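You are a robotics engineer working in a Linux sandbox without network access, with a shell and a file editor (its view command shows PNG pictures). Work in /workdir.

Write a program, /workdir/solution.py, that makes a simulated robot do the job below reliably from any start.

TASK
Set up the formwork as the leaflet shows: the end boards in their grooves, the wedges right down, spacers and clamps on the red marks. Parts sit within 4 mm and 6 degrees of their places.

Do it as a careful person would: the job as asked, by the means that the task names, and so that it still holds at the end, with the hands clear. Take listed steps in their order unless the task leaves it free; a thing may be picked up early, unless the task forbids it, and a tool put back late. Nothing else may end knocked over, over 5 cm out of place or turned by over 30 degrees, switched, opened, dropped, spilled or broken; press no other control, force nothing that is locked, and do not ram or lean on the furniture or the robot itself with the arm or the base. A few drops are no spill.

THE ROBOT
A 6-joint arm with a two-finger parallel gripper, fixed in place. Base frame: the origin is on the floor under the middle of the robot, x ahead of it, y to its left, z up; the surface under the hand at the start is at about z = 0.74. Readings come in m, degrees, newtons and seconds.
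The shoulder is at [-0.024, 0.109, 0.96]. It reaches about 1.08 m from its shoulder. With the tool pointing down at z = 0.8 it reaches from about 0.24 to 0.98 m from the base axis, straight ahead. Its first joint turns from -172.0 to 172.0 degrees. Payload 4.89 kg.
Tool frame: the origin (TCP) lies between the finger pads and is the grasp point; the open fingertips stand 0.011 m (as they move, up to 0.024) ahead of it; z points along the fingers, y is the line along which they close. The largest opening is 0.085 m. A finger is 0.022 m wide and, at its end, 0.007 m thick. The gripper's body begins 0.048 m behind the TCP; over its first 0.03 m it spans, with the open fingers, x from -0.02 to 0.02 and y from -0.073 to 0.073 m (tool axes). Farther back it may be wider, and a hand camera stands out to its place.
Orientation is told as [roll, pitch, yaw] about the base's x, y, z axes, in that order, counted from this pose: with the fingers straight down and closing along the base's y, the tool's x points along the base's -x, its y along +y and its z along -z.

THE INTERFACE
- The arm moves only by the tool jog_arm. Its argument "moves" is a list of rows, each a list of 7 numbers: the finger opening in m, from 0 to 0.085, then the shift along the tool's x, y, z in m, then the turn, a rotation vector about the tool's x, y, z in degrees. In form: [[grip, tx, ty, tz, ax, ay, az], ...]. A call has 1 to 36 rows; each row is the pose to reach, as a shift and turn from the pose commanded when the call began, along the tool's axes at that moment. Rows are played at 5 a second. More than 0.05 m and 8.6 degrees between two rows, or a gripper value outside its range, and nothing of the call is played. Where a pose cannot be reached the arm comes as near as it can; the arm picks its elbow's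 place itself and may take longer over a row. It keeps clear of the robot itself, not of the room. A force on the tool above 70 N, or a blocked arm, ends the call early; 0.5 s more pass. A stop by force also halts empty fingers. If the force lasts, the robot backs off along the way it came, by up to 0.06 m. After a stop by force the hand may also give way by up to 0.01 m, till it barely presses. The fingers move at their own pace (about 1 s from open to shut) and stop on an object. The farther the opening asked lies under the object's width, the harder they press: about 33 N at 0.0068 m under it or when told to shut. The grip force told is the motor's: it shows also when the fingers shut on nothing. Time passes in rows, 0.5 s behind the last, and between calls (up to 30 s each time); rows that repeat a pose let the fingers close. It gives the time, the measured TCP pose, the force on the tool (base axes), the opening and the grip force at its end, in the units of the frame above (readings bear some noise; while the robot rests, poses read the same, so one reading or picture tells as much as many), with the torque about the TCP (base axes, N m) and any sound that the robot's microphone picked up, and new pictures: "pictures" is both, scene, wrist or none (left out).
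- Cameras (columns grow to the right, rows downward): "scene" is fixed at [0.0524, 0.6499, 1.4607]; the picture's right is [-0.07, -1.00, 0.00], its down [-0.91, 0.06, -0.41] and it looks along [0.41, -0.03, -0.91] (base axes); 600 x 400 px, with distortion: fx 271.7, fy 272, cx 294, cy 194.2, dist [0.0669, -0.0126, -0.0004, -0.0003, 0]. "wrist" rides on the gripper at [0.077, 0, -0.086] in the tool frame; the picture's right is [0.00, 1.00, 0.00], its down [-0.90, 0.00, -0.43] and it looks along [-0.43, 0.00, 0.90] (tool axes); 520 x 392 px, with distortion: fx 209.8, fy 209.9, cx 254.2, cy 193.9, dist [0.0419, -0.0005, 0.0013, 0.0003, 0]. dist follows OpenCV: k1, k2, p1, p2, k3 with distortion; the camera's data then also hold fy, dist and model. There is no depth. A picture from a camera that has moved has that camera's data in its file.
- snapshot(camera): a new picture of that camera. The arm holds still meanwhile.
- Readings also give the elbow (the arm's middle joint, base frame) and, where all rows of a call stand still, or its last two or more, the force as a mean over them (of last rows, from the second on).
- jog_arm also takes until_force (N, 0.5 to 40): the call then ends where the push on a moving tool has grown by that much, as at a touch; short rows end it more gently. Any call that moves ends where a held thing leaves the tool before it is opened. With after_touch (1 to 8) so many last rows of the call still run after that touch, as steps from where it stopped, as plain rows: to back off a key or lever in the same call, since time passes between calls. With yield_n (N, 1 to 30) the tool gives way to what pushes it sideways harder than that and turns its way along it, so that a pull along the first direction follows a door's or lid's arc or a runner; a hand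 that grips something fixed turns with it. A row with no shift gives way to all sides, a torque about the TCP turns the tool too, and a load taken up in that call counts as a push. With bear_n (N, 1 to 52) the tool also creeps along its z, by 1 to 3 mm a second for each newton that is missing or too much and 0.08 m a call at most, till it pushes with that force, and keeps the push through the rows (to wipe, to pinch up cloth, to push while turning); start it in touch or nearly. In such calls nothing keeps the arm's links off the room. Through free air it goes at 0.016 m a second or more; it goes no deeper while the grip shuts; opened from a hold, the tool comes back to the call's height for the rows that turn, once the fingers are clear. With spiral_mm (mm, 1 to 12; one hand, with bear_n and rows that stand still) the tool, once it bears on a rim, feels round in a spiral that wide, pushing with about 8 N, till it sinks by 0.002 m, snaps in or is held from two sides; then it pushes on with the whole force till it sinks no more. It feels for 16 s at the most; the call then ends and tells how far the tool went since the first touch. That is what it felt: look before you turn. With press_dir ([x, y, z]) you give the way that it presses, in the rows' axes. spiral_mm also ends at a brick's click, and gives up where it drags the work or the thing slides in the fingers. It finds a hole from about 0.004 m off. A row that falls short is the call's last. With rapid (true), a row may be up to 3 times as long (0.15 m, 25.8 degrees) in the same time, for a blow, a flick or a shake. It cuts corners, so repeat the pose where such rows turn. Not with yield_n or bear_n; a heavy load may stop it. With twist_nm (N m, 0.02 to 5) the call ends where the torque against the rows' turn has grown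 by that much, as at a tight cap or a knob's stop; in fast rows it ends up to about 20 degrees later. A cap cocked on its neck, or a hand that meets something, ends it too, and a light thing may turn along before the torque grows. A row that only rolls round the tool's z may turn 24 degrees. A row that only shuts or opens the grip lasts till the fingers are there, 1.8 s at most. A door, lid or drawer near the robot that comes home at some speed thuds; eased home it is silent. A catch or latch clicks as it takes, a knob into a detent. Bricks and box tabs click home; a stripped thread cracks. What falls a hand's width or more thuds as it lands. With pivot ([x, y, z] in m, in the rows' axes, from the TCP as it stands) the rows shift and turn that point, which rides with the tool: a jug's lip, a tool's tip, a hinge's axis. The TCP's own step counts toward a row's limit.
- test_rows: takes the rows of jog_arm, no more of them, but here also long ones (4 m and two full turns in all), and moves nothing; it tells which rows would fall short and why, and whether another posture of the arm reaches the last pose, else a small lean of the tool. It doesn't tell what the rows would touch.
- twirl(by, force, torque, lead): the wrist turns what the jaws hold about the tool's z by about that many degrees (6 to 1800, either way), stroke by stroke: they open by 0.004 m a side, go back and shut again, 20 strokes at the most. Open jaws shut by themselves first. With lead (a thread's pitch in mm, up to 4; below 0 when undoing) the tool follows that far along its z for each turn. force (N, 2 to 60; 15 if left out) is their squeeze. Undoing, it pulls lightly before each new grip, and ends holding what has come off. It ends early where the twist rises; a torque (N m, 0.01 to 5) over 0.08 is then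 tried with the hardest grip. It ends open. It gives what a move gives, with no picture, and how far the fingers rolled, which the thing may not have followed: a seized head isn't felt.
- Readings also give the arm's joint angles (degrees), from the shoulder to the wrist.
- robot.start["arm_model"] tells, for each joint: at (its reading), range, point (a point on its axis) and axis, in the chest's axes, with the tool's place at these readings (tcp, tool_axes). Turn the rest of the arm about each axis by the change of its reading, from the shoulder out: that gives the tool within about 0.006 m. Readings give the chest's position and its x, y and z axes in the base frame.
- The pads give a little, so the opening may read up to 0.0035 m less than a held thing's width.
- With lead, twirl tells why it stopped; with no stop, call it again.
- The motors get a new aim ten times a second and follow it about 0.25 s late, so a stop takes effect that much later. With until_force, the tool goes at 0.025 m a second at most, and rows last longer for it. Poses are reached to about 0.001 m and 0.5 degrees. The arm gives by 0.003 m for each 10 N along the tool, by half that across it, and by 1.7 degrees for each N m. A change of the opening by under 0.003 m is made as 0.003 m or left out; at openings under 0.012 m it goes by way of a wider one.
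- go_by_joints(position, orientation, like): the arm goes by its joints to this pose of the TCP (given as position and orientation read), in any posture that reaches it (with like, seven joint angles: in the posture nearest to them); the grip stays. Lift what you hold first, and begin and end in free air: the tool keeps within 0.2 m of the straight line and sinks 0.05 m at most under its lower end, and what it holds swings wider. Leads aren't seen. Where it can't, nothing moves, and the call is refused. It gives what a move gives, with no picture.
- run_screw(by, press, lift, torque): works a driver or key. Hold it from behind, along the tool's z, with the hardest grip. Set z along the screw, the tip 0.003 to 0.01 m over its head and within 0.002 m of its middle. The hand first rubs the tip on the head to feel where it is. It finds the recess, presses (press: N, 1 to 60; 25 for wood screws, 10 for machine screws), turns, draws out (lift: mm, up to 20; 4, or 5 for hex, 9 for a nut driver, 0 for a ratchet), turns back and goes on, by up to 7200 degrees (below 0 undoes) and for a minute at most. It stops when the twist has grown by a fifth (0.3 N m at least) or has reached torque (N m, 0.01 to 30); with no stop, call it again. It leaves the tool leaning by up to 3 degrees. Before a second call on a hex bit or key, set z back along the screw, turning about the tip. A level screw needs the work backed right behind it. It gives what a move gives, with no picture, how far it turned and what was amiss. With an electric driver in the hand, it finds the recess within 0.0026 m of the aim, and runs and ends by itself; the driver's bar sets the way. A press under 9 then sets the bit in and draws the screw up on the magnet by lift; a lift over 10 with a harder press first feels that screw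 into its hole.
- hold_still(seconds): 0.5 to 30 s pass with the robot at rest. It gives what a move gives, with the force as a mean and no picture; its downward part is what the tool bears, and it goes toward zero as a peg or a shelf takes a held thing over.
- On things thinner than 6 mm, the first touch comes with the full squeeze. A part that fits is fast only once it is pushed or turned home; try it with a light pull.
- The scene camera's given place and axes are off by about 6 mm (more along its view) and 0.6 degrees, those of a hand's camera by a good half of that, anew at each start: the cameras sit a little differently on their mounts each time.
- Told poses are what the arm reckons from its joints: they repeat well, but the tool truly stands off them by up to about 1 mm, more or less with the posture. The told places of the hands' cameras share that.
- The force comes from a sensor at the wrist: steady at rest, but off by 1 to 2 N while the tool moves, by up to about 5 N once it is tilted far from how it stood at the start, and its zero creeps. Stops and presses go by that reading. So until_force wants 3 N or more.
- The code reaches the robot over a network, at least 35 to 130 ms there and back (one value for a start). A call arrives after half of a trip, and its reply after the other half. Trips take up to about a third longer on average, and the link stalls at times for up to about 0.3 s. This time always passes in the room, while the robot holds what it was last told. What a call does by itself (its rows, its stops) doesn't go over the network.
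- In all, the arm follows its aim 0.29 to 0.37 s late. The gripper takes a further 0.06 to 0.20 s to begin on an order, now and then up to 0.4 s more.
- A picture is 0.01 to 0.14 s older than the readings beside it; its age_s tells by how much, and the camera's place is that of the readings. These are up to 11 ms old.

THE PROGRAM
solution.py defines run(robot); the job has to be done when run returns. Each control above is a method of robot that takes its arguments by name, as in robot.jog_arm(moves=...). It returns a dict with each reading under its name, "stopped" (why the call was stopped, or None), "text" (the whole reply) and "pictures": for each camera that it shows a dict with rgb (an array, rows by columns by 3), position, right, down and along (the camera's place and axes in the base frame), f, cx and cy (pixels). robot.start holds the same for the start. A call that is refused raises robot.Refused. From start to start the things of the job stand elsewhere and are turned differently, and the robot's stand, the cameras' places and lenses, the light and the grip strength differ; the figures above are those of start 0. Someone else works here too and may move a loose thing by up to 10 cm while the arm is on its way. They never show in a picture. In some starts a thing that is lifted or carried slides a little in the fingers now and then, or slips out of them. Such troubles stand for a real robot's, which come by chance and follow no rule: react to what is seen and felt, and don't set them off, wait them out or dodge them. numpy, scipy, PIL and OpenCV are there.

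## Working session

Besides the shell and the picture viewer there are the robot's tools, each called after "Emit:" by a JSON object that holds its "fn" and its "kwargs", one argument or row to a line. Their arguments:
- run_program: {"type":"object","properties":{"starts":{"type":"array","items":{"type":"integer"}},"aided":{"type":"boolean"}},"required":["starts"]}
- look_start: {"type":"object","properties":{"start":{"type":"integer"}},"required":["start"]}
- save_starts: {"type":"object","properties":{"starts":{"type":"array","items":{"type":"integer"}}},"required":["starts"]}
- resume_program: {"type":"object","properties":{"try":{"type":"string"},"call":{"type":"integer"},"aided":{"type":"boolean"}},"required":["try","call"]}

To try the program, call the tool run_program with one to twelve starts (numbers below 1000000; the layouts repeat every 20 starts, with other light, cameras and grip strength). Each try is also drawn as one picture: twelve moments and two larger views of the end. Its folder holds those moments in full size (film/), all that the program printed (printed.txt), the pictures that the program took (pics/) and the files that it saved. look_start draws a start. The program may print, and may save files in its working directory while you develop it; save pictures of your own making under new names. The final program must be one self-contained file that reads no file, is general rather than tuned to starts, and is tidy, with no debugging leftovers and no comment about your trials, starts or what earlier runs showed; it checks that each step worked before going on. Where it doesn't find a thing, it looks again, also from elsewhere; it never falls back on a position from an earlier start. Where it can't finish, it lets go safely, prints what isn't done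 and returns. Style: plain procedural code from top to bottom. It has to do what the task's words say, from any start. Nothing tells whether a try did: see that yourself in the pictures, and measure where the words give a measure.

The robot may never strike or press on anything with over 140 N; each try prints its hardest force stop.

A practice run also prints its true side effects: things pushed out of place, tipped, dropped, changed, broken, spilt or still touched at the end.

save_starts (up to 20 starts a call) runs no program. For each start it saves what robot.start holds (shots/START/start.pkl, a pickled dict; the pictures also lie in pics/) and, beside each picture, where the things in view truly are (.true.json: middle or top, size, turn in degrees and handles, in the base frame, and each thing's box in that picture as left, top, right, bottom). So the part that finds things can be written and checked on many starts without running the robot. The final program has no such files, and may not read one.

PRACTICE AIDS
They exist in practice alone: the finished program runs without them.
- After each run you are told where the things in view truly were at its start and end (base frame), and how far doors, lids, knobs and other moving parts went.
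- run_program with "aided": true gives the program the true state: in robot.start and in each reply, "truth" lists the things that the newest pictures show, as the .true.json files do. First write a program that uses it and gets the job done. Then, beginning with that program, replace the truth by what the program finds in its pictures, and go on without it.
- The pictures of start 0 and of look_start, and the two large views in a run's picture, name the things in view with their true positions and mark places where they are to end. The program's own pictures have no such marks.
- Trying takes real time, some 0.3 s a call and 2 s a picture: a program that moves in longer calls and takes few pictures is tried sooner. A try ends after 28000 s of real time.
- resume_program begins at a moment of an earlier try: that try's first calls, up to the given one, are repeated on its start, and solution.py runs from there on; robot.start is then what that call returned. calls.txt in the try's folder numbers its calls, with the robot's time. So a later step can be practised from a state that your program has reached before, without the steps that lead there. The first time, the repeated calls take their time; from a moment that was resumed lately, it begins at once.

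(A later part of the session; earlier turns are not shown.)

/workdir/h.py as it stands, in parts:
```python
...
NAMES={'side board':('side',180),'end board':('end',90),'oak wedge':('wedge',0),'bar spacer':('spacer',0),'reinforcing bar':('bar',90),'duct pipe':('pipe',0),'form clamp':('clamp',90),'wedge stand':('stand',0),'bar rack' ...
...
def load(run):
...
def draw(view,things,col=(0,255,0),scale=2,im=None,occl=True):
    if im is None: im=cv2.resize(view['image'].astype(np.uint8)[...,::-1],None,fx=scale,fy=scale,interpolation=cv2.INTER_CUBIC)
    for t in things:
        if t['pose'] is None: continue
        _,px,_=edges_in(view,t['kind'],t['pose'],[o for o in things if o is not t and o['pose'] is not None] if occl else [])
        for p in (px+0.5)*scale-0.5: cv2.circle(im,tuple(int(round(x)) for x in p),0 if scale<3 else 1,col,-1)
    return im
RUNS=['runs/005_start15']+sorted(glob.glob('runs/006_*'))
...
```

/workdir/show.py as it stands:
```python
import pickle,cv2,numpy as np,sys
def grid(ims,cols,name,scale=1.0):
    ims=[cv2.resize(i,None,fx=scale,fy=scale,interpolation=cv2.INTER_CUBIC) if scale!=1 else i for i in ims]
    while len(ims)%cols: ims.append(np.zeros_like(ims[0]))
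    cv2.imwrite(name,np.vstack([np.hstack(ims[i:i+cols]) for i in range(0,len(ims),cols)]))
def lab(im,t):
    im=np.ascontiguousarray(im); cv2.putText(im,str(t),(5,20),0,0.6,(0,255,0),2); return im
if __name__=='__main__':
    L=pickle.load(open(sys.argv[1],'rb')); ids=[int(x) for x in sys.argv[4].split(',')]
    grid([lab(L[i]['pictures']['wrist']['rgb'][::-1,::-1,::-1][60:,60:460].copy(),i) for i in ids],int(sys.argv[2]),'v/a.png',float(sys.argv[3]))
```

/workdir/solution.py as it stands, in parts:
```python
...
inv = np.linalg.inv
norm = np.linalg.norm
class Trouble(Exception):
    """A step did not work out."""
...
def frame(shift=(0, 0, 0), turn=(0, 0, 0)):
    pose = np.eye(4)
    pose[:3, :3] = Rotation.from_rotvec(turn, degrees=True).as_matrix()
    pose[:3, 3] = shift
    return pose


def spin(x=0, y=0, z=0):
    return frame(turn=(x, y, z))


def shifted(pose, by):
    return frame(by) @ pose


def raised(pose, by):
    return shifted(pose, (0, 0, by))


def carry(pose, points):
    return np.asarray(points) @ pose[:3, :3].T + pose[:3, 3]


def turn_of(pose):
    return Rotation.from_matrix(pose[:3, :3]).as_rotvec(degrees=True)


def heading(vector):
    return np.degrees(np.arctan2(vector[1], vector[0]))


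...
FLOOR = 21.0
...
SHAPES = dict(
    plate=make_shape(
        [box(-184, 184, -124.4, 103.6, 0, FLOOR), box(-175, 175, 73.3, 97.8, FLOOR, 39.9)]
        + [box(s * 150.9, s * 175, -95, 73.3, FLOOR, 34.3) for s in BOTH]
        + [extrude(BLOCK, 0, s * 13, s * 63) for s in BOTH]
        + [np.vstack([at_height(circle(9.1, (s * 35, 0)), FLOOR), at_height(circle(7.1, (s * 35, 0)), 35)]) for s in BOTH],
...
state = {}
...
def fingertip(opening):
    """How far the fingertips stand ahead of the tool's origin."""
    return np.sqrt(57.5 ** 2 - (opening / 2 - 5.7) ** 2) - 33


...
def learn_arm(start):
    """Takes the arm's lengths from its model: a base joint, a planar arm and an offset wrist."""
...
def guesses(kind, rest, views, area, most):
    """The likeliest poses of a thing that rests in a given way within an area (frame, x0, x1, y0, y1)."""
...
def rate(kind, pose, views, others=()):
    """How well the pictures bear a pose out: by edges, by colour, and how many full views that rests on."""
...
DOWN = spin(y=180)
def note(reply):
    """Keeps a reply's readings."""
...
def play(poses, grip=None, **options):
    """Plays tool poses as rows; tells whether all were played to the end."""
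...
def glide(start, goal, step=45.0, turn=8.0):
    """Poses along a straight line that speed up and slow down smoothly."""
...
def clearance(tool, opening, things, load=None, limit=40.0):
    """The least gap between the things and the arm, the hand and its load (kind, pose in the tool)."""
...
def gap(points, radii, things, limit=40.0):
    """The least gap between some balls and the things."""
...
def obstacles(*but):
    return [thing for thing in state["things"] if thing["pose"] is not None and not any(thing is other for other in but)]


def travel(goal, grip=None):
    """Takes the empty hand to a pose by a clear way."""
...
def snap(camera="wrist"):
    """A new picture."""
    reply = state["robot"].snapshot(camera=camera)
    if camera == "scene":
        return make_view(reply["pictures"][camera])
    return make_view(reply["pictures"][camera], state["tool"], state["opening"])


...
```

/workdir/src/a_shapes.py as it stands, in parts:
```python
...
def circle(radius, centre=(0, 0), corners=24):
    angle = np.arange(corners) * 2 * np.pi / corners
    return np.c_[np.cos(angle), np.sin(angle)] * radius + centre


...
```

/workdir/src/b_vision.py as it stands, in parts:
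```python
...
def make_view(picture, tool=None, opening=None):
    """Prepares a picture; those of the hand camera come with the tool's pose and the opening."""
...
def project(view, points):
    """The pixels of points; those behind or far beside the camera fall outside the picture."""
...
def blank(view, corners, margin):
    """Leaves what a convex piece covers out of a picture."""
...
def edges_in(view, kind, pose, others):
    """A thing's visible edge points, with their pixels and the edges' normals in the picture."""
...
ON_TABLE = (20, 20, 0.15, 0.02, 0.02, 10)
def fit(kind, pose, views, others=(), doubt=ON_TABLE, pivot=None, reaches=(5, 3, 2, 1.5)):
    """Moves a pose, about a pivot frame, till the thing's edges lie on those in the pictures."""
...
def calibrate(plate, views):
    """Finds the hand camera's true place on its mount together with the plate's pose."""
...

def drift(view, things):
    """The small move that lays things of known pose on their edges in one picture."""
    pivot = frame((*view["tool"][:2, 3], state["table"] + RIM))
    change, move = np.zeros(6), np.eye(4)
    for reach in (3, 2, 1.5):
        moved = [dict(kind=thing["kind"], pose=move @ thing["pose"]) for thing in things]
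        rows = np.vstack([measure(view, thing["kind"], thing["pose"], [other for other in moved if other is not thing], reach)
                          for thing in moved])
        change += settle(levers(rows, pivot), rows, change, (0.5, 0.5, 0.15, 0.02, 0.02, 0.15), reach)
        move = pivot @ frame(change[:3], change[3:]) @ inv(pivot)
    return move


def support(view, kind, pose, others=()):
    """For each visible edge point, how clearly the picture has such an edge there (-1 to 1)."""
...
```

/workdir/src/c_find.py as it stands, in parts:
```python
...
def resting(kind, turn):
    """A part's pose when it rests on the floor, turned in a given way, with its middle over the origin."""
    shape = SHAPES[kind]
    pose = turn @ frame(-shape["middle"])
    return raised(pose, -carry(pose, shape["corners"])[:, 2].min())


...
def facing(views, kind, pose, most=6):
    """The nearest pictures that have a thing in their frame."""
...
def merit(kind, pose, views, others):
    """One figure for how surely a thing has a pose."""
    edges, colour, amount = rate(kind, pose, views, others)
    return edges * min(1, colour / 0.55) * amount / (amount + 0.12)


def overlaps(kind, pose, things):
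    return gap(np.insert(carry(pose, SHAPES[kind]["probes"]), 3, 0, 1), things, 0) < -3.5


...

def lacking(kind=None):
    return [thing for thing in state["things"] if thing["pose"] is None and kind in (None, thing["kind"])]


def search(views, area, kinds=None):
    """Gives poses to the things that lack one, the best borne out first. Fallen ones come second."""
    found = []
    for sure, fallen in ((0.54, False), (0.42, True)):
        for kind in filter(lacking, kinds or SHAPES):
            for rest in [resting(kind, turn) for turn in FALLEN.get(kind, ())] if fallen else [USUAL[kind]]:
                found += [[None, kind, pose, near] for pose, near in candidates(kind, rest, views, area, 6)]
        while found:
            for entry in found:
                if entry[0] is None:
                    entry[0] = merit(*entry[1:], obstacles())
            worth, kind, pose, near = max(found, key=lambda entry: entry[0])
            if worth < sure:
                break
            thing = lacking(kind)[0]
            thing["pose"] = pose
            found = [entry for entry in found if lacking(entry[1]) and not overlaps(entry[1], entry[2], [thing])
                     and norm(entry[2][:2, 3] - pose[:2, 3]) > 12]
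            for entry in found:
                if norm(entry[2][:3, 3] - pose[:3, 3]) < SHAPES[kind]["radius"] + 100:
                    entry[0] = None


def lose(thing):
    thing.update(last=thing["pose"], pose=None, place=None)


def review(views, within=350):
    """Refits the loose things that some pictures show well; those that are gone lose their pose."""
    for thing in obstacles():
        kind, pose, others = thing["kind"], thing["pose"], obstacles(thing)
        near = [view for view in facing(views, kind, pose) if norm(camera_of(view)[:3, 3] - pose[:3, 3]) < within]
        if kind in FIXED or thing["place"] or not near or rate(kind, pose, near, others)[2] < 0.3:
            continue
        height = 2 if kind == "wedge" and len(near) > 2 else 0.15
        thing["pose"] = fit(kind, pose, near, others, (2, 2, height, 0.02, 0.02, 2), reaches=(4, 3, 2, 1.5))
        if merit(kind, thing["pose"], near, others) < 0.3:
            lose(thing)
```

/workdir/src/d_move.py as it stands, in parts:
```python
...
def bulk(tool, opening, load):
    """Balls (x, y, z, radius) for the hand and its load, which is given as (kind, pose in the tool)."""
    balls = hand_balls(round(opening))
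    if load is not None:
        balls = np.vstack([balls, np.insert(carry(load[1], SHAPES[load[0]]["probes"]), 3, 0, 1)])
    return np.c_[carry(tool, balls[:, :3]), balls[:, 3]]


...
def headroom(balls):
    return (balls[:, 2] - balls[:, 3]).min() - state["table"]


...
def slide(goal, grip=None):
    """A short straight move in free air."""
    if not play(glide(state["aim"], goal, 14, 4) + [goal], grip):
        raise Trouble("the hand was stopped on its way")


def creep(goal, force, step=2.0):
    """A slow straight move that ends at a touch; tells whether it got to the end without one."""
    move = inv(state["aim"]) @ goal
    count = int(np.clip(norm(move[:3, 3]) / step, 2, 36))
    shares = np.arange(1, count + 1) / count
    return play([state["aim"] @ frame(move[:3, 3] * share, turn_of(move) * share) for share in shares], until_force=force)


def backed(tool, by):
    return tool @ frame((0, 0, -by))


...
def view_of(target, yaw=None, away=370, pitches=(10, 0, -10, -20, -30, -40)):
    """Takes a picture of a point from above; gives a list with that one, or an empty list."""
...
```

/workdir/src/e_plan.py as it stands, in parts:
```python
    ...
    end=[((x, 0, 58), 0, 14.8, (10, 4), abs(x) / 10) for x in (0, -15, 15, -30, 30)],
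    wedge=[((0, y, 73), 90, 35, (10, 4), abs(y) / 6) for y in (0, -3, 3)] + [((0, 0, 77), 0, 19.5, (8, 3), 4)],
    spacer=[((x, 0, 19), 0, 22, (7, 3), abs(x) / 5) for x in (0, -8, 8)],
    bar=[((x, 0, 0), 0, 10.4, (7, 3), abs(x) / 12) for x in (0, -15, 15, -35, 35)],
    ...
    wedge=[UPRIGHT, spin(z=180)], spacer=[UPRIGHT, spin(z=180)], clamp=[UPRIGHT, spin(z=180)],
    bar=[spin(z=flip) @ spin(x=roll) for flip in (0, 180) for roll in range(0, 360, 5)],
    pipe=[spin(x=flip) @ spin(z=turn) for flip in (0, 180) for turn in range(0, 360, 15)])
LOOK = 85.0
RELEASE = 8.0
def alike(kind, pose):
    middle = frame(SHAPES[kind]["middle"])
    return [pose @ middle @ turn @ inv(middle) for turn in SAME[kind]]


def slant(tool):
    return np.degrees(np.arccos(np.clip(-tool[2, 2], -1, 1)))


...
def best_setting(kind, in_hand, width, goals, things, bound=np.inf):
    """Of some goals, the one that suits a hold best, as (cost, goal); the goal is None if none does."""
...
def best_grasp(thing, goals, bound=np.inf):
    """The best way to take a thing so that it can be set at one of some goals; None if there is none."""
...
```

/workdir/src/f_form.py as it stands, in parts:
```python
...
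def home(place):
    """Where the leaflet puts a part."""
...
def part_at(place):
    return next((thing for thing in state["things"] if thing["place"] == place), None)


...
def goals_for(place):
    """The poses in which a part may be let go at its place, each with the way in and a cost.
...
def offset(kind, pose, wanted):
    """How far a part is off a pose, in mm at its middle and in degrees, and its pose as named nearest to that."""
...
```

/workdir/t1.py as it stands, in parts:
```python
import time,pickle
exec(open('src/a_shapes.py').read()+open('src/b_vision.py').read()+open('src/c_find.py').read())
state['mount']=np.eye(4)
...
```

```bash
cd /workdir && python - <<'E'
s=open('src/e_plan.py').read()
s=s.replace("abs(y) / 6) for y in (0, -3, 3)]","abs(y) / 6) for y in (0, -4, 4, -7, 7)]")
s=s.replace("abs(x) / 5) for x in (0, -8, 8)]","abs(x) / 5) for x in (0, -8, 8, -15, 15, -24, 24, -40, 40)]")
s=s.replace("range(0, 360, 5)","range(0, 360, 4)")
open('src/e_plan.py','w').write(s)
E
cat > src/g_task.py <<'E'
# ---------------------------------------------------------------- looking around

SURVEY = [(-300, 130), (-480, 30), (-330, -80), (0, -230), (300, -180), (480, -120), (480, 80), (300, 20), (250, 240), (430, 260)]
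SECOND_SURVEY = [(500, 300), (330, 330), (130, 180), (380, 130), (540, -10), (400, -290), (170, -250), (-130, -280),
                 (-430, -230), (-500, 200), (-330, 300), (-130, 180)]


def add_thing(kind, pose=None):
    state["things"].append(dict(kind=kind, pose=pose, place=None, last=None))
    return state["things"][-1]


def find_plate(first):
    """Finds the plate in the scene picture, else with the hand camera from high up."""
    views = [first]
    for swing in (None, 20, 60, -20, -60):
        if swing is not None:
            travel(spin(z=swing) @ frame((480, 0, state["table"] + 340)) @ DOWN, 85)
            views = [snap("scene"), snap()]
        poses = [fit("plate", guess @ spin(z=turn), views, doubt=(20, 20, 6, 0.5, 0.5, 5), reaches=(3, 2, 1.5))
                 for guess in guesses("plate", UPRIGHT, views, (frame((0, 0, state["table"])), 100, 900, -700, 900), 4) for turn in (0, 180)]
        pose = max(poses, key=lambda each: rate("plate", each, views)[0], default=None)
        if pose is not None and rate("plate", pose, views)[0] > 0.58:
            return frame((*pose[:2, 3], state["table"]), (0, 0, heading(pose[:3, 0])))
    raise Trouble("the base plate was not found")


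def measure_plate():
    """Looks at the plate from several sides, which also calibrates the hand camera."""
    plate = state["plate"]
    middle = carry(plate["pose"], (0, 0, FLOOR))
    views = []
    for turn, away, pitch in ((0, 300, 10), (0, 230, -15), (90, 250, -12), (150, 270, 15), (-90, 250, -12)):
        views += view_of(middle, heading(middle) - 12 + turn, away, [pitch])
    if len(views) < 3:
        raise Trouble("the base plate is out of reach")
    calibrate(plate, views)
    if rate("plate", plate["pose"], views)[0] < 0.6:
        raise Trouble("the base plate could not be measured")
    state["table"] = plate["pose"][2, 3]
    return views


def find_things(views=()):
    """Looks for what has no pose: round where it was last, then all over the bench, then from other sides."""
    plate = state["plate"]["pose"]
    for thing in lacking():
        if thing["pose"] is None and thing["last"] is not None:
            spot = np.r_[thing["last"][:2, 3], state["table"]]
            near = [view for turn, away in ((0, 350), (50, 300), (-50, 300)) for view in view_of(spot, heading(spot) + turn, away)]
            review(near)
            search(near, (frame(spot), -170, 170, -170, 170), [thing["kind"]])
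    views = list(views)
    for spots in (SURVEY, SECOND_SURVEY):
        if lacking():
            views += [view for spot in spots for view in view_of(carry(plate, (*spot, 0)))]
            review(views, 450)
            search(views, (plate, -620, 640, -400, 440))


def survey():
    """Finds the plate, the leaflet and all parts."""
    state["plate"] = add_thing("plate", find_plate(make_view(state["robot"].start["pictures"]["scene"])))
    wall = add_thing("wall", state["plate"]["pose"])
    views = measure_plate()
    plate = wall["pose"] = state["plate"]["pose"]
    add_thing("leaflet")
    for x in (0, -150, 150):
        if lacking("leaflet"):
            views += view_of(carry(plate, (x, 200, 0)), away=400)
            search(views, (plate, -300, 300, 200, 420))
    if lacking("leaflet"):
        raise Trouble("the leaflet, which the arm has to keep clear of, was not found")
    for kind in ["stand", "rack"] + [kind for kind, _ in STEPS]:
        add_thing(kind)
    find_things(views)


def inspect():
    """Looks into the form from two places and refits the parts that are set; those not seen there lose their place."""
    plate = state["plate"]["pose"]
    views = [view for x in (50, -50) for view in view_of(carry(plate, (x, -5, FLOOR)), heading(plate[:3, 1]), 255, [12])]
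    if not views:
        raise Trouble("the form cannot be seen")
    for view in views:
        view["told"] = inv(drift(view, [state["plate"]], obstacles(state["plate"]))) @ view["told"]
    for thing in obstacles():
        if thing["place"]:
            kind, others = thing["kind"], obstacles(thing)
            tilt = 2 if kind in ("wedge", "end", "clamp") else 0.5
            pivot = frame(carry(thing["pose"], SHAPES[kind]["middle"]), turn_of(plate))
            thing["pose"] = fit(kind, thing["pose"], views, others, (3, 3, 1.5, tilt, tilt, 3), pivot, (4, 3, 2, 1.5))
            if merit(kind, thing["pose"], views, others) < 0.3:
                lose(thing)
            else:
                thing["pose"] = offset(kind, thing["pose"], home(thing["place"]))[2]
    review(views)


# ---------------------------------------------------------------- taking and setting a part

def take(plan, goals):
    """Looks at a part from close by, grasps it and lifts it."""
    thing = plan["thing"]
    for _ in range(3):
        tool = thing["pose"] @ plan["turn"] @ plan["grasp"]
        wide = clearance(backed(tool, LOOK), 85, obstacles()) > 10
        travel(backed(tool, LOOK), 85 if wide else plan["opening"])
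        review([snap()])
        if lacking():
            raise Trouble("things are not where they were")
        seen = thing["pose"] @ plan["turn"] @ plan["grasp"]
        if norm(seen[:3, 3] - tool[:3, 3]) < 5 and clearance(seen, plan["opening"], obstacles(thing)) > 0.8:
            break
        plan = best_grasp(thing, goals)
        if plan is None:
            raise Trouble("the part cannot be reached")
    else:
        raise Trouble("the part does not stay in one place")
    play([backed(seen, LOOK)], plan["opening"])
    if not creep(backed(seen, 35), 6, 5) or not creep(seen, 5, 3):
        raise Trouble("the fingers met something on the way to the part")
    play([seen], 0)
    if not -4.5 < state["opening"] - plan["width"] < 2:
        raise Trouble("the fingers did not close on the part")
    state["held"] = dict(thing=thing, pose=inv(plan["grasp"]), width=plan["width"])
    lose(thing)
    slide(raised(seen, 45))


def still_held():
    return state["held"] is not None and state["opening"] > state["held"]["width"] - 5


def look_at_load():
    """Takes a picture and finds how the part lies in the fingers; gives the picture with the part left out."""
    held, view = state["held"], snap()
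    if not still_held():
        raise Trouble("the part slipped out of the fingers")
    kind, tool = held["thing"]["kind"], state["tool"]
    pads = tool @ frame((0, 0, fingertip(held["width"]) - 8))
    options = []
    for sink in (0, 5, 10):
        for pitch in (0, -5, 5, -11, 11):
            start = pads @ frame((0, 0, sink), (0, pitch, 0)) @ inv(pads) @ tool @ held["pose"]
            pose = fit(kind, start, [view], (), (3, 0.6, 3, 0.8, 5, 0.6), pads, (4, 3, 2, 1.5))
            options.append((support(view, kind, pose).clip(0).sum() * (1 - 0.003 * (sink + abs(pitch))), pose))
    pose = max(options, key=lambda option: option[0])[1]
    if rate(kind, pose, [view])[0] < 0.25:
        raise Trouble("the part in the fingers was not made out")
    held["pose"] = inv(tool) @ pose
    for piece in SHAPES[kind]["pieces"]:
        blank(view, carry(pose, piece), 3)
    return view


def choose_goal(goals):
    held = state["held"]
    goal = best_setting(held["thing"]["kind"], held["pose"], held["width"], goals, obstacles())[1]
    if goal is None:
        raise Trouble("the part cannot be set as it lies in the fingers")
    return goal


def line_up(goal, aside):
    """Brings the held part right over its goal; gives the part's pose at the goal, as the arm reckons it there."""
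    pose = goal["pose"]
    for _ in range(4):
        tool = shifted(pose, goal["way"] * goal["hover"] + aside) @ inv(state["held"]["pose"])
        slide(tool)
        view = look_at_load()
        form = [thing for thing in obstacles() if thing["place"] or thing["kind"] == "plate"]
        pose = drift(view, form, ()) @ goal["pose"] if goal["place"] else pose
        miss = inv(tool) @ shifted(pose, goal["way"] * goal["hover"] + aside) @ inv(state["held"]["pose"])
        if norm(miss[:3, 3]) < 2.5 and norm(turn_of(miss)) < 2:
            slide(tool @ miss)
            return shifted(pose, aside)
    raise Trouble("the part does not keep still in the fingers")


def lower(goal, pose):
    """Lowers the held part till it bears; tells whether it got all the way down."""
    kind = state["held"]["thing"]["kind"]
    tool = pose @ inv(state["held"]["pose"])
    beyond = shifted(tool, -3 * goal["way"])
    entry = ENTRY[kind] - (HOVER[kind] - goal["hover"]) if goal["place"] else 0
    if goal["cost"] and kind == "wedge" and goal["place"] and goal["hover"] < HOVER[kind]:
        beyond = tool
    creep(beyond, 4)
    if 2 < state["tool"][2, 3] - tool[2, 3] < entry - 5:
        creep(beyond, 18, 1.5)
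    return state["tool"][2, 3] - tool[2, 3] < 2.5


def let_go(pose):
    """Opens the fingers a little and draws them back; the part is expected at a pose."""
    held = state["held"]
    play([state["aim"]], held["width"] + RELEASE)
    held["thing"]["pose"], state["held"] = pose, None
    slide(backed(state["aim"], 30))


def set_down(goals):
    """Carries the held part to the goal that suits it and lets it go there."""
    thing, plate = state["held"]["thing"], state["plate"]["pose"]
    goal = choose_goal(goals)
    travel(raised(shifted(goal["pose"], goal["way"] * goal["hover"]), 30) @ inv(state["held"]["pose"]))
    for aside in ((0, 0), (0, 0), (0.8, -0.8), (-0.8, 0.8), (-0.8, -0.8), (0.8, 0.8)):
        look_at_load()
        goal = choose_goal(goals)
        pose = line_up(goal, plate[:3, :2] @ aside)
        if lower(goal, pose):
            let_go(goal["rest"])
            thing["place"] = goal["place"]
            return
        if not still_held():
            raise Trouble("the part slipped out of the fingers")
        height = state["tool"][2, 3] - (pose @ inv(state["held"]["pose"]))[2, 3]
        slide(shifted(state["aim"], goal["way"] * (goal["hover"] + 10 - height)))
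    raise Trouble("the part does not go in")


def spare_goals(kind, rests):
    """Poses on the freest spot of the bench in front of the plate, turned every way."""
    plate = state["plate"]["pose"]
    spots = [carry(plate, (x, y, 0)) for x in range(-440, 441, 40) for y in range(-320, 1, 40)]
    spot = max((spot for spot in spots if 430 < norm(spot[:2]) < 760),
               key=lambda spot: gap(np.array([[*spot[:2], spot[2] + 15, 0]]), obstacles(), 220) - abs(norm(spot[:2]) - 580) / 5)
    poses = [frame(spot, (0, 0, yaw)) @ rest for rest in rests for yaw in range(0, 360, 45)]
    return [dict(pose=pose, rest=pose, way=np.array([0, 0, 1.0]), hover=25, cost=0, place=None) for pose in poses]


def rest_of(kind, pose):
    """The way of resting on the table that is nearest to a pose."""
    rests = [resting(kind, turn) for turn in [UPRIGHT, *FALLEN[kind]]]
    return max(rests, key=lambda rest: max(rest[2, :3] @ each[2, :3] for each in alike(kind, pose)))


def with_symmetry(kind, goals):
    return [dict(goal, pose=pose, rest=pose) for goal in goals for pose in alike(kind, goal["pose"])]


def detour(thing, goals):
    """Goals on a free spot from which a part can be taken anew for its place."""
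    kind, stops = thing["kind"], []
    rests = [rest_of(kind, thing["pose"])]
    if kind != "wedge" and not np.allclose(rests[0], resting(kind, UPRIGHT)):
        rests.append(resting(kind, UPRIGHT))
    pose = thing["pose"]
    for stop in spare_goals(kind, rests):
        thing["pose"] = stop["pose"]
        onward = best_grasp(thing, goals, 25)
        if onward:
            stops.append(dict(stop, cost=onward["cost"]))
    thing["pose"] = pose
    return with_symmetry(kind, stops)


def free_hand():
    """After trouble: puts a held part down on a free spot, or else opens the fingers and draws back."""
    held = state["held"]
    if held is not None:
        play([state["aim"]] * 4)
    if still_held():
        kind = held["thing"]["kind"]
        slide(raised(state["aim"], 30))
        set_down(with_symmetry(kind, spare_goals(kind, [rest_of(kind, state["tool"] @ held["pose"])])))
        return
    if held is not None:
        held["thing"]["last"], state["held"] = state["tool"], None
    if state["grip"] == 0:
        play([state["aim"]], state["opening"] + 12)
    if headroom(bulk(state["aim"], state["opening"], None)) < 110:
        play(glide(state["aim"], backed(state["aim"], 45), 10))


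def press(thing):
    """Pushes a part down with the shut fingertips."""
    top = carry(thing["pose"], (0, 0, 2 * SHAPES[thing["kind"]]["middle"][2]))
    plate = state["plate"]["pose"]
    tool = frame(top + (0, 0, fingertip(0)), (0, 0, heading(plate[:3, 1]))) @ DOWN
    travel(raised(tool, 22), 0)
    creep(raised(tool, -16), 20)
    slide(raised(state["aim"], 30))


def is_home(place, shift=3.0, turn=4.5):
    part = part_at(place)
    if part is None:
        return False
    off = offset(place[0], part["pose"], home(place))
    return off[0] < shift and off[1] < turn


def fill(place):
    """One attempt at getting a part to a place."""
    kind = place[0]
    find_things()
    part = part_at(place)
    if part is not None and kind in ("wedge", "clamp", "end") and part["pose"][2, 3] > home(place)[2, 3] + 1.5:
        press(part)
        inspect()
        return
    parts = [part] if part else [thing for thing in obstacles() if thing["kind"] == kind and not thing["place"]]
    if not parts:
        raise Trouble("none was found")
    goals, plan = goals_for(place), None
    for thing in parts:
        plan = best_grasp(thing, goals, plan["cost"] if plan else np.inf) or plan
    for thing in parts:
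        if plan is None or plan["cost"] > 20:
            stops = detour(thing, goals)
            other = best_grasp(thing, stops, plan["cost"] if plan else np.inf)
            if other:
                plan, goals = other, stops
                break
    if plan is None:
        raise Trouble("it cannot be taken as it lies")
    take(plan, goals)
    set_down(goals)
    if part_at(place):
        inspect()


def do_step(place):
    """Fills a place, trying again after trouble."""
    why = "it did not come to sit right"
    for _ in range(8):
        try:
            fill(place)
        except Trouble as trouble:
            why = str(trouble)
            print(f"{NAMES[place[0]]}: {why}")
            free_hand()
        if is_home(place):
            return
    if not is_home(place, 4, 6):
        raise Trouble(f"{NAMES[place[0]]}: {why}")


def run(robot):
    state.clear()
    state.update(robot=robot, mount=np.eye(4), table=740.0, things=[], held=None, grip=85.0)
    learn_arm(robot.start)
    note(robot.start)
    state["aim"] = state["tool"]
    try:
        survey()
        for place in STEPS:
            do_step(place)
    except Trouble as trouble:
        print("Stopped:", trouble)
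    undone = [NAMES[place[0]] for place in STEPS if not is_home(place, 4, 6)]
    print("Not done: " + ", ".join(undone) if undone else "The formwork is set up.")
E
python - <<'E'
s=open('/workdir/src/b_vision.py').read()
s=s.replace("def drift(view, things):","def drift(view, things, others):").replace("[other for other in moved if other is not thing], reach)","[*others, *(each for each in moved if each is not thing)], reach)")
open('/workdir/src/b_vision.py','w').write(s)
E
cat > x_dev.py <<'E'


import pickle, time, traceback, copy
np.set_printoptions(precision=1, suppress=True, linewidth=200)
LOG, TXT = [], []
_print = print
def print(*a):
    _print(*a); say('PRINT', *a)
def say(*a):
    TXT.append(f"[{state.get('reply', {}).get('clock', 0):.0f} c{state.get('calls', 0)} p{len(LOG)}] " + ' '.join(str(x) for x in a))
def loc(T):
    L = inv(state['plate']['pose']) @ T
    return f"{L[:3, 3]} {Rotation.from_matrix(L[:3, :3]).as_euler('xyz', degrees=True)}"
def six(T): return f"{T[:3, 3]}{turn_of(T)}"
def hook(name, after=None, before=None):
    f = globals()[name]
    def g(*a, **k):
        ctx = before(*a, **k) if before else None
        r = f(*a, **k)
        if after: after(r, ctx, *a, **k)
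        return r
    globals()[name] = g
class Spy:
    def __init__(self, robot): self.r = robot; self.start = robot.start; self.Refused = robot.Refused
    def jog_arm(self, **k):
        state['calls'] = state.get('calls', 0) + 1
        r = self.r.jog_arm(**k)
        odd = [l for l in r['text'].split('\n') if ':' not in l or 'sound' in l or 'hear' in l]
        if (r['stopped'] and 'as much as was asked' not in r['stopped']) or odd: say('STOP', r['stopped'], odd, r['width'], r['force'])
        return r
    def snapshot(self, **k):
        state['calls'] = state.get('calls', 0) + 1
        r = self.r.snapshot(**k); h = state['held']
        LOG.append(dict(pic=r['pictures'][k['camera']], camera=k['camera'], tool=state['tool'], opening=state['opening'], truth=r.get('truth'), mount=state['mount'], table=state['table'], calls=state['calls'], grip=state['grip'],
                        things=[dict(t) for t in state['things']], held=h and dict(h, thing=dict(h['thing']))))
        return r
hook('fill', before=lambda p: say('=== fill', p))
hook('search', after=lambda r, c, *a, **k: say('search', f'{time.process_time() - c[1]:.0f}s', *[f"\n      {t['kind']} {loc(t['pose'])}" for t in c[0] if t['pose'] is not None and (len(c[0]) < 6 or abs(t['pose'][2, 2]) < 0.9)], 'lacking', [t['kind'] for t in lacking()]), before=lambda *a, **k: (lacking(), time.process_time()))
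hook('take', before=lambda plan, goals: say('take', loc(plan['thing']['pose']), 'cost %.1f' % plan['cost'], 'grasp', plan['grasp'][:3, 3], 'slant %.0f' % slant(plan['thing']['pose'] @ plan['turn'] @ plan['grasp']), plan['opening'], 'detour' * (goals[0]['place'] is None)),
     after=lambda r, c, *a: say('  taken', state['opening'], state['reply']['grip_force'], state['force']))
hook('review', before=lambda *a: [(t, t['pose']) for t in obstacles()],
     after=lambda r, c, *a: [say('  review', t['kind'], 'LOST ' + loc(p) if t['pose'] is None else six(inv(p) @ t['pose'])) for t, p in c if t['pose'] is None or norm(t['pose'][:3, 3] - p[:3, 3]) > 2.5])
hook('look_at_load', before=lambda: state['held']['pose'], after=lambda r, c: say('  inhand', six(inv(c) @ state['held']['pose'])))
hook('line_up', after=lambda r, c, goal, aside: say('  lined', six(inv(goal['pose']) @ r), 'goal', loc(goal['pose'])))
hook('lower', after=lambda r, c, goal, pose: say('  lower', r, six(inv(pose) @ state['tool'] @ state['held']['pose']), state['force']))
hook('inspect', before=lambda: [(t, t['pose']) for t in obstacles() if t['place']],
     after=lambda r, c: [say('  inspect', t['kind'], 'LOST' if t['pose'] is None else f"{t['place']} {six(inv(home(t['place'])) @ t['pose'])}") for t, p in c if t['pose'] is None or norm(t['pose'][:3, 3] - p[:3, 3]) > 0.7 or not t.get('told') and not t.update(told=1)])
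hook('press', before=lambda t: say('press', t['kind']))
_run = run
def run(robot):
    try:
        _run(Spy(robot))
    except Exception:
        print(traceback.format_exc()[-900:])
    finally:
        for p in STEPS:
            if part_at(p): say('END', p, six(inv(home(p)) @ part_at(p)['pose']))
        say('cpu', round(time.process_time()))
        open('trace.txt', 'w').write('\n'.join(TXT) + '\n')
        pickle.dump(dict(log=LOG, plate=state.get('plate'), things=state['things']), open('log.pkl', 'wb'))
E
cat > mk.sh <<'E'
cat src/[a-z]_*.py > solution.py; [ "$1" = final ] || cat x_dev.py >> solution.py; python -c "import solution" && wc -l solution.py
E
sh mk.sh
cat > t7.py <<'E'
exec(open('h.py').read())
for run in [RUNS[int(a)] for a in sys.argv[1:]]:
    V,plate,TT=load(run); t0=time.time(); state['things']=[]; P=plate['pose']
    add_thing('plate',P); add_thing('wall',P); add_thing('leaflet'); search(V[:6],(P,-300,300,200,420))
    for kind in ["stand", "rack"] + [kind for kind, _ in STEPS]: add_thing(kind)
    search(V,(P,-620,640,-400,440)); out=[]
    for t in state['things'][2:]:
        if t['pose'] is None: out.append(t['kind']+' MISSING'); continue
        c=carry(t['pose'],SHAPES[t['kind']]['middle'])
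        d,o=min([(norm(c-np.array(o['raw']['centre'])*1000),i) for i,o in enumerate(TT) if o['kind']==t['kind']]+[(999,0)])
        out.append(f"{t['kind'][:2]}{d:.0f}/{merit(t['kind'],t['pose'],facing(V,t['kind'],t['pose']),obstacles(t)):.2f}"+('F' if t['pose'][2,2]<.9 else ''))
        if t['kind']=='side':
            near=facing(V,'side',t['pose']); out.append('(%s %.2f)'%('ok' if t['pose'][:3,1]@TT[o]['pose'][:3,1]>0 else 'FLIP',merit('side',t['pose']@spin(z=180),near,obstacles(t))))
    print(run[-7:],*out,f'{time.time()-t0:.0f}s',flush=True)
E
(python t7.py 0 1 2 3 > /tmp/a.txt 2>&1 & python t7.py 4 5 6 > /tmp/b.txt 2>&1; wait; cat /tmp/a.txt /tmp/b.txt)
```

```text
1385 solution.py
start15 le4/0.60 st1/0.78 ra2/0.57 si2/0.81 (ok 0.67) si2/0.73 (FLIP 0.76) en1/0.76 en1/0.72 we0/0.67 we0/0.72F sp2/0.62 sp2/0.55 ba2/0.73 ba2/0.73 pi1/0.83 pi1/0.83 cl1/0.70 cl1/0.62 43s
_start0 le5/0.56 st1/0.81 ra0/0.58 si1/0.80 (ok 0.74) si1/0.71 (FLIP 0.75) en1/0.75 en1/0.72 we1/0.75 we1/0.69 sp1/0.66 sp2/0.64 ba289/0.77 ba1/0.79 pi1/0.84 pi2/0.86 cl2/0.66 cl2/0.65 39s
start12 le5/0.65 st2/0.75 ra2/0.52 si2/0.76 (ok 0.61) si3/0.73 (ok 0.68) en2/0.63 en3/0.65 we5/0.65 we2/0.48 sp2/0.57 sp2/0.51 ba270/0.76 ba2/0.75 pi1/0.83 pi1/0.82 cl2/0.62 cl2/0.61 51s
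start16 le4/0.49 st2/0.83 ra2/0.57 si2/0.82 (ok 0.69) si2/0.77 (ok 0.71) en3/0.78 en2/0.79 we3/0.64 we2/0.78F sp1/0.69 sp1/0.64 ba2/0.75 ba2/0.73 pi2/0.86 pi3/0.85 cl2/0.71 cl2/0.65 44s
_start3 le2/0.82 st3/0.78 ra2/0.56 si2/0.82 (ok 0.67) si2/0.72 (FLIP 0.76) en2/0.78 en3/0.73 we2/0.62 we3/0.61 sp2/0.61 sp2/0.59 ba276/0.75 ba303/0.82 pi2/0.88 pi3/0.85 cl2/0.65 cl1/0.63 38s
_start7 le2/0.73 st1/0.76 ra1/0.62 si2/0.75 (ok 0.71) si1/0.75 (ok 0.63) en2/0.68 en2/0.67 we2/0.66 we1/0.48 sp1/0.60 sp1/0.54 ba2/0.79 ba2/0.80 pi1/0.80 pi2/0.80 cl2/0.67 cl2/0.58 51s
_start9 le6/0.54 st2/0.75 ra1/0.45 si2/0.77 (ok 0.58) si2/0.73 (FLIP 0.74) en1/0.64 en1/0.68 we2/0.59 we2/0.53 sp2/0.58 sp2/0.57 ba336/0.81 ba355/0.79 pi3/0.79 pi2/0.79 cl2/0.69 cl2/0.64 45s
```

```bash
cd /workdir && python - <<'E'
s=open('src/c_find.py').read()
a=s.index('def overlaps'); b=s.index('def lacking')
s=s[:a]+'''def evidence(kind, pose, views, others=()):
    """The count of edge points that the pictures show, less those that they should show and don't."""
    return sum((support(view, kind, pose, others) - 0.35).sum() for view in views)


def half_turned(kind, pose):
    middle = frame(carry(pose, SHAPES[kind]["middle"]))
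    return middle @ spin(z=180) @ inv(middle) @ pose


def check_grooves(thing, views, margin):
    """Turns a side board's pose round if the pictures show its grooves on the other face."""
    if thing["kind"] == "side" and abs(thing["pose"][2, 2]) > 0.9:
        others, turned = obstacles(thing), half_turned("side", thing["pose"])
        if evidence("side", turned, views, others) > evidence("side", thing["pose"], views, others) + margin:
            thing["pose"] = fit("side", turned, views, others, reaches=(2, 1.5))


def overlaps(kind, pose, things):
    return gap(np.insert(carry(pose, SHAPES[kind]["probes"]), 3, 0, 1), things, 0) < -3.5


def on_bench(kind, pose):
    x, y, _ = carry(inv(state["plate"]["pose"]) @ pose, SHAPES[kind]["middle"])
    return abs(x) < 605 and -410 < y < 440


def candidates(kind, rest, views, area, most):
    """Fitted poses, each with the pictures that show it, for a thing that rests in a given way."""
    known = obstacles()
    doubt = np.add(ON_TABLE, (0, 0, 3 * (kind == "wedge"), 0, 0, 0))
    reaches = (12, 8, 5, 3, 2, 1.5) if kind == "leaflet" else (3, 2, 1.5)
    for guess in guesses(kind, rest, views, area, most):
        near = facing(views, kind, guess)
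        if not near or not on_bench(kind, guess) or rate(kind, guess, near, known)[1] < 0.15:
            continue
        starts = [guess] if np.allclose(rest[:3, :3], np.eye(3)) else [guess, half_turned(kind, guess)]
        pose = max((fit(kind, start, near, known, doubt, reaches=reaches) for start in starts), key=lambda each: merit(kind, each, near, known))
        if kind == "leaflet" or not overlaps(kind, pose, known):
            yield pose, near


'''+s[b:]
s=s.replace('''    found = []
    for sure, fallen''','''    found, wanted = [], lacking()
    for sure, fallen''')
s=s.replace('''                    entry[0] = None

''','''                    entry[0] = None
    for thing in wanted:
        if thing["pose"] is not None:
            check_grooves(thing, facing(views, thing["kind"], thing["pose"]), 0)

''')
s=s.replace('''        if merit(kind, thing["pose"], near, others) < 0.3:
            lose(thing)
''','''        check_grooves(thing, near, 8)
        if merit(kind, thing["pose"], near, others) < 0.3:
            lose(thing)
''')
open('src/c_find.py','w').write(s)
s=open('src/g_task.py').read()
s=s.replace('''pivot, (4, 3, 2, 1.5))
''','''pivot, (4, 3, 2, 1.5))
            check_grooves(thing, views, 8)
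''')
open('src/g_task.py','w').write(s)
s=open('t7.py').read()
s=s.replace("merit('side',t['pose']@spin(z=180),near,obstacles(t))","evidence('side',t['pose'],near,obstacles(t))-evidence('side',t['pose']@spin(z=180),near,obstacles(t))").replace('%.2f)','%.0f)').replace("add_thing('plate',P);","state['plate']=add_thing('plate',P);")
open('t7.py','w').write(s)
E
(python t7.py 0 1 2 3 > /tmp/a.txt 2>&1 & python t7.py 4 5 6 > /tmp/b.txt 2>&1; wait; cat /tmp/a.txt /tmp/b.txt); sh mk.sh
```

```text
start15 le4/0.60 st1/0.78 ra2/0.58 si2/0.81 (ok 211) si3/0.77 (ok 116) en1/0.76 en1/0.72 we0/0.67 we0/0.72F sp2/0.62 sp2/0.55 ba2/0.73 ba2/0.73 pi1/0.83 pi1/0.83 cl1/0.70 cl1/0.62 44s
_start0 le5/0.56 st1/0.81 ra0/0.63 si1/0.80 (ok 182) si1/0.76 (ok 111) en1/0.75 en1/0.72 we1/0.75 we1/0.69 sp1/0.66 sp2/0.64 ba1/0.79 ba1/0.76 pi1/0.84 pi2/0.86 cl2/0.66 cl2/0.65 40s
start12 le5/0.64 st2/0.75 ra2/0.55 si2/0.76 (ok 213) si3/0.73 (ok 94) en2/0.63 en3/0.65 we5/0.65 we2/0.48 sp2/0.57 sp2/0.51 ba2/0.75 ba2/0.73 pi1/0.83 pi1/0.82 cl2/0.62 cl2/0.61 52s
start16 le4/0.49 st2/0.83 ra2/0.57 si2/0.82 (ok 173) si2/0.76 (ok 112) en3/0.78 en2/0.79 we3/0.64 we2/0.78F sp1/0.69 sp1/0.64 ba2/0.75 ba2/0.73 pi2/0.86 pi3/0.85 cl2/0.71 cl2/0.65 46s
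_start3 le2/0.82 st3/0.78 ra2/0.65 si2/0.82 (ok 163) si2/0.76 (ok 65) en2/0.78 en3/0.73 we2/0.62 we3/0.61 sp2/0.61 sp2/0.59 ba2/0.77 ba3/0.77 pi2/0.88 pi3/0.85 cl2/0.65 cl1/0.63 37s
_start7 le2/0.73 st1/0.68 ra1/0.62 si2/0.75 (ok 110) si1/0.75 (ok 167) en2/0.68 en2/0.67 we2/0.66 we37/0.53F sp1/0.60 sp1/0.54 ba2/0.79 ba2/0.80 pi1/0.80 pi2/0.80 cl2/0.66 cl2/0.58 52s
_start9 le4/0.62 st2/0.75 ra1/0.55 si2/0.77 (ok 210) si2/0.74 (ok 100) en1/0.64 en1/0.68 we2/0.59 we2/0.53 sp2/0.58 sp2/0.57 ba2/0.70 ba3/0.69 pi3/0.79 pi2/0.79 cl2/0.69 cl2/0.64 45s
1414 solution.py
```

```bash
cd /workdir && cat > t8.py <<'E'
exec(open('h.py').read())
V,plate,TT=load(RUNS[5]); P=plate['pose']; state['things']=[]
state['plate']=add_thing('plate',P)
for t in TT:
    if t['kind']!='wedge': add_thing(t['kind'],t['pose'])
for t in obstacles()[1:]: t['pose']=fit(t['kind'],t['pose'],V,obstacles(t))
w=[t for t in TT if t['kind']=='wedge' and t['pose'][2,3]>743][0]; near=facing(V,'wedge',w['pose'])
w['pose']=fit('wedge',w['pose'],near,obstacles()); print(rate('wedge',w['pose'],near,obstacles()))
best=max([(merit('wedge',p,n,obstacles()),i,p) for r in FALLEN['wedge'] for i,(p,n) in enumerate(candidates('wedge',resting('wedge',r),V,(P,200,400,80,260),6))],key=lambda a:a[0]); print(best[0],rate('wedge',best[2],facing(V,'wedge',best[2]),obstacles()))
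ims=[]
for v in near:
    im=cv2.resize(v['image'].astype(np.uint8)[...,::-1],None,fx=3,fy=3,interpolation=cv2.INTER_CUBIC)
    for T,col in ((w['pose'],(0,255,0)),(best[2],(255,0,255))):
        for p in (edges_in(v,'wedge',T,obstacles())[1]+.5)*3: cv2.circle(im,(int(p[0]),int(p[1])),0,col,-1)
    c=(project(v,carry(w['pose'],[[0,0,40]]))[0]*3).astype(int); im=cv2.copyMakeBorder(im,150,150,150,150,0)
    ims.append(im[c[1]:c[1]+300,c[0]:c[0]+300][::-1,::-1])
V,plate,TT=load(RUNS[3]); P=plate['pose']; state['things']=[]; state['plate']=add_thing('plate',P); L=add_thing('leaflet'); search(V[:6],(P,-300,300,200,420))
print([ (v is V[i]) for v in facing(V,'leaflet',L['pose']) for i in (5,)], [np.round(rate('leaflet',L['pose'],[v]),2) for v in V])
for i in (0,1,5): ims.append(cv2.resize(draw(V[i],[L],scale=3)[::-1,::-1],(400,300),interpolation=cv2.INTER_AREA)[:,50:350])
grid(ims,5,'v/a.png',1.2)
E
python t8.py
```

```text
(np.float64(0.48696506561678615), np.float64(0.9770642201834863), np.float64(5.58641975308642))Traceback (most recent call last):
  File "/workdir/t8.py", line 9, in <module>
    best=max([(merit('wedge',p,n,obstacles()),i,p) for r in FALLEN['wedge'] for i,(p,n) in enumerate(candidates('wedge',resting('wedge',r),V,(P,200,400,80,260),6))],key=lambda a:a[0]); print(best[0],rate('wedge',best[2],facing(V,'wedge',best[2]),obstacles()))
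ValueError: max() iterable argument is empty
```

View /workdir/v/a.png

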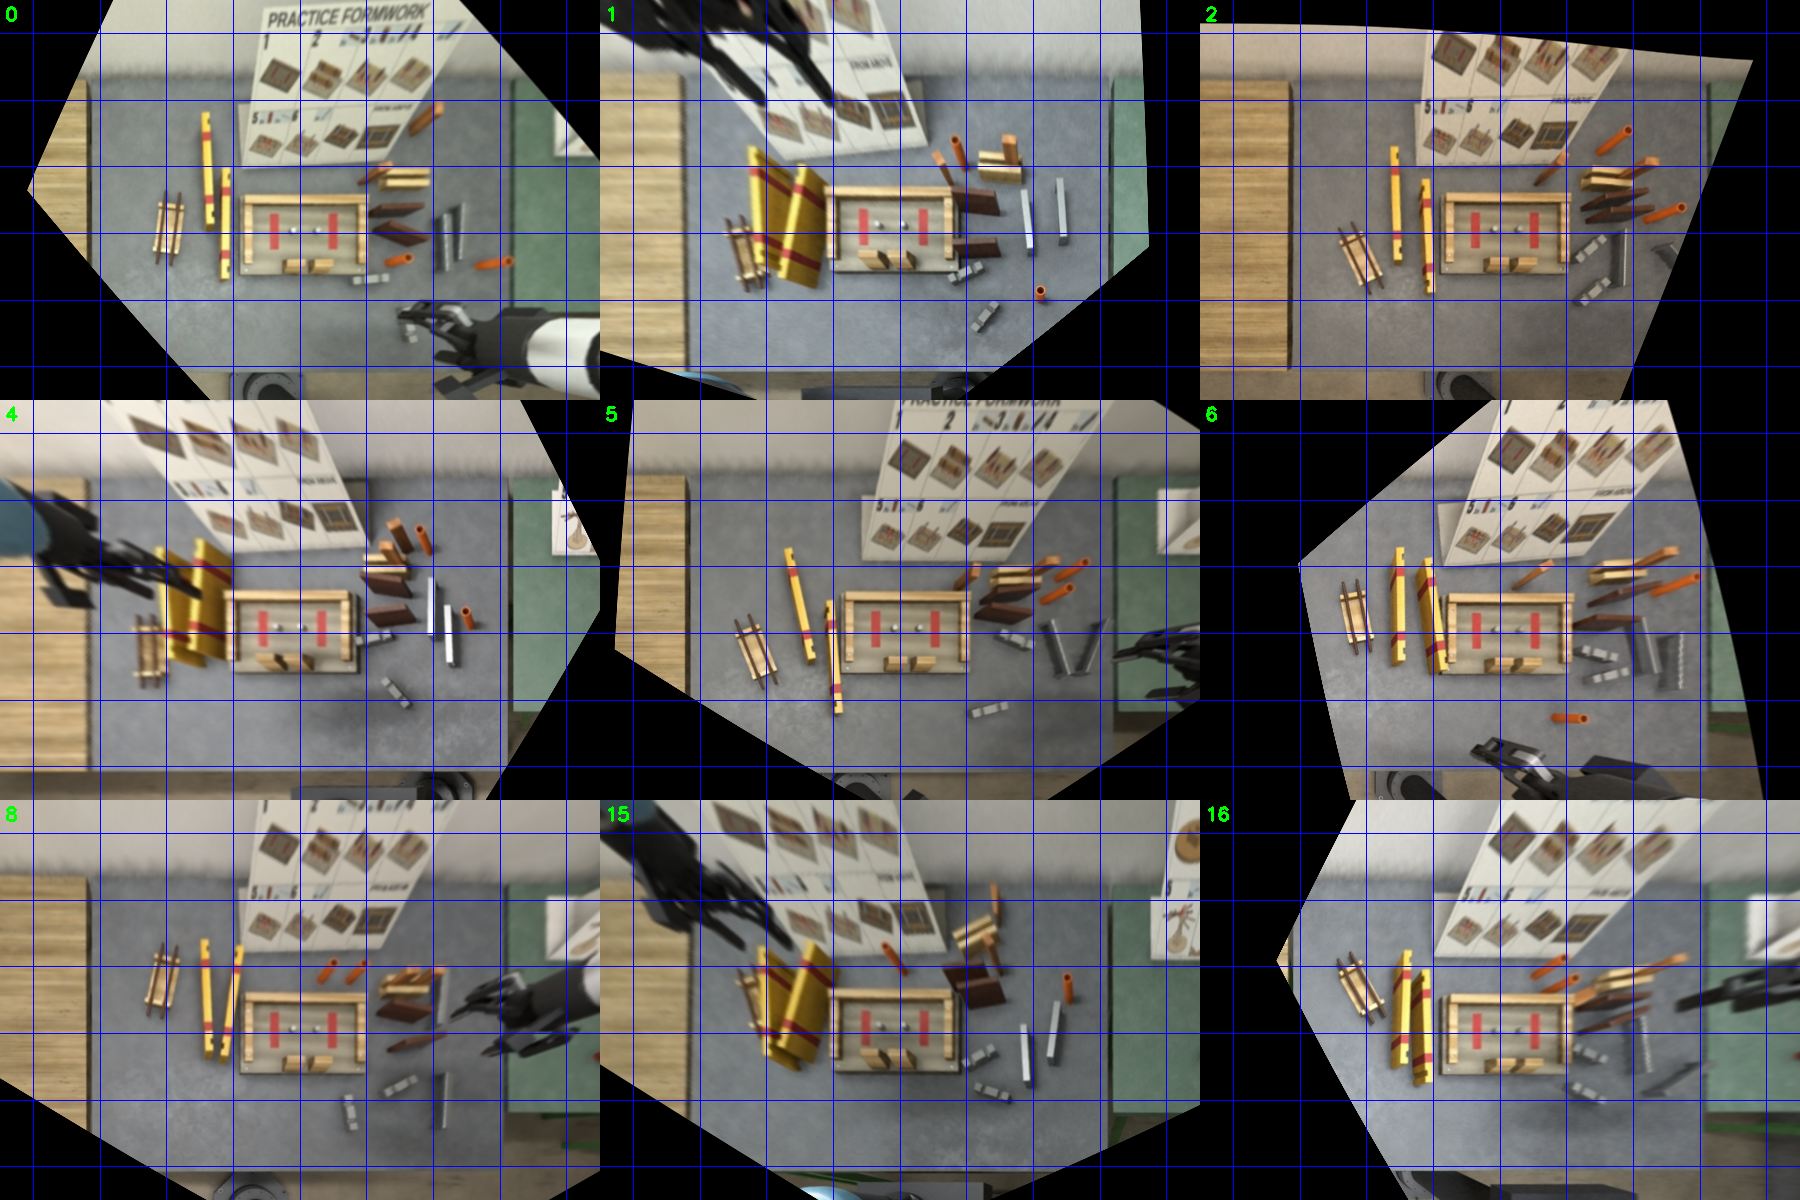

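```bash
cd /workdir && sed -i '/^best=max/d; s/,(best\[2\],(255,0,255)))/,)/' t8.py && python t8.py
```

```text
(np.float64(0.48696506561678615), np.float64(0.9770642201834863), np.float64(5.58641975308642))
[True, False, False, False, False, False] [array([0.79, 0.87, 0.1 ]), array([0.8 , 0.88, 0.09]), array([0.96, 1.  , 0.1 ]), array([0.92, 1.  , 0.06]), array([0.84, 0.76, 0.14]), array([0.64, 0.93, 0.3 ]), array([0.46, 1.  , 0.29]), array([0.28, 1.  , 0.16]), array([0.37, 1.  , 0.29]), array([0.67, 1.  , 0.06]), array([0., 0., 0.]), array([0.45, 1.  , 0.28]), array([0.82, 0.94, 0.1 ]), array([0.25, 0.9 , 0.47]), array([0.32, 1.  , 0.39])]
```

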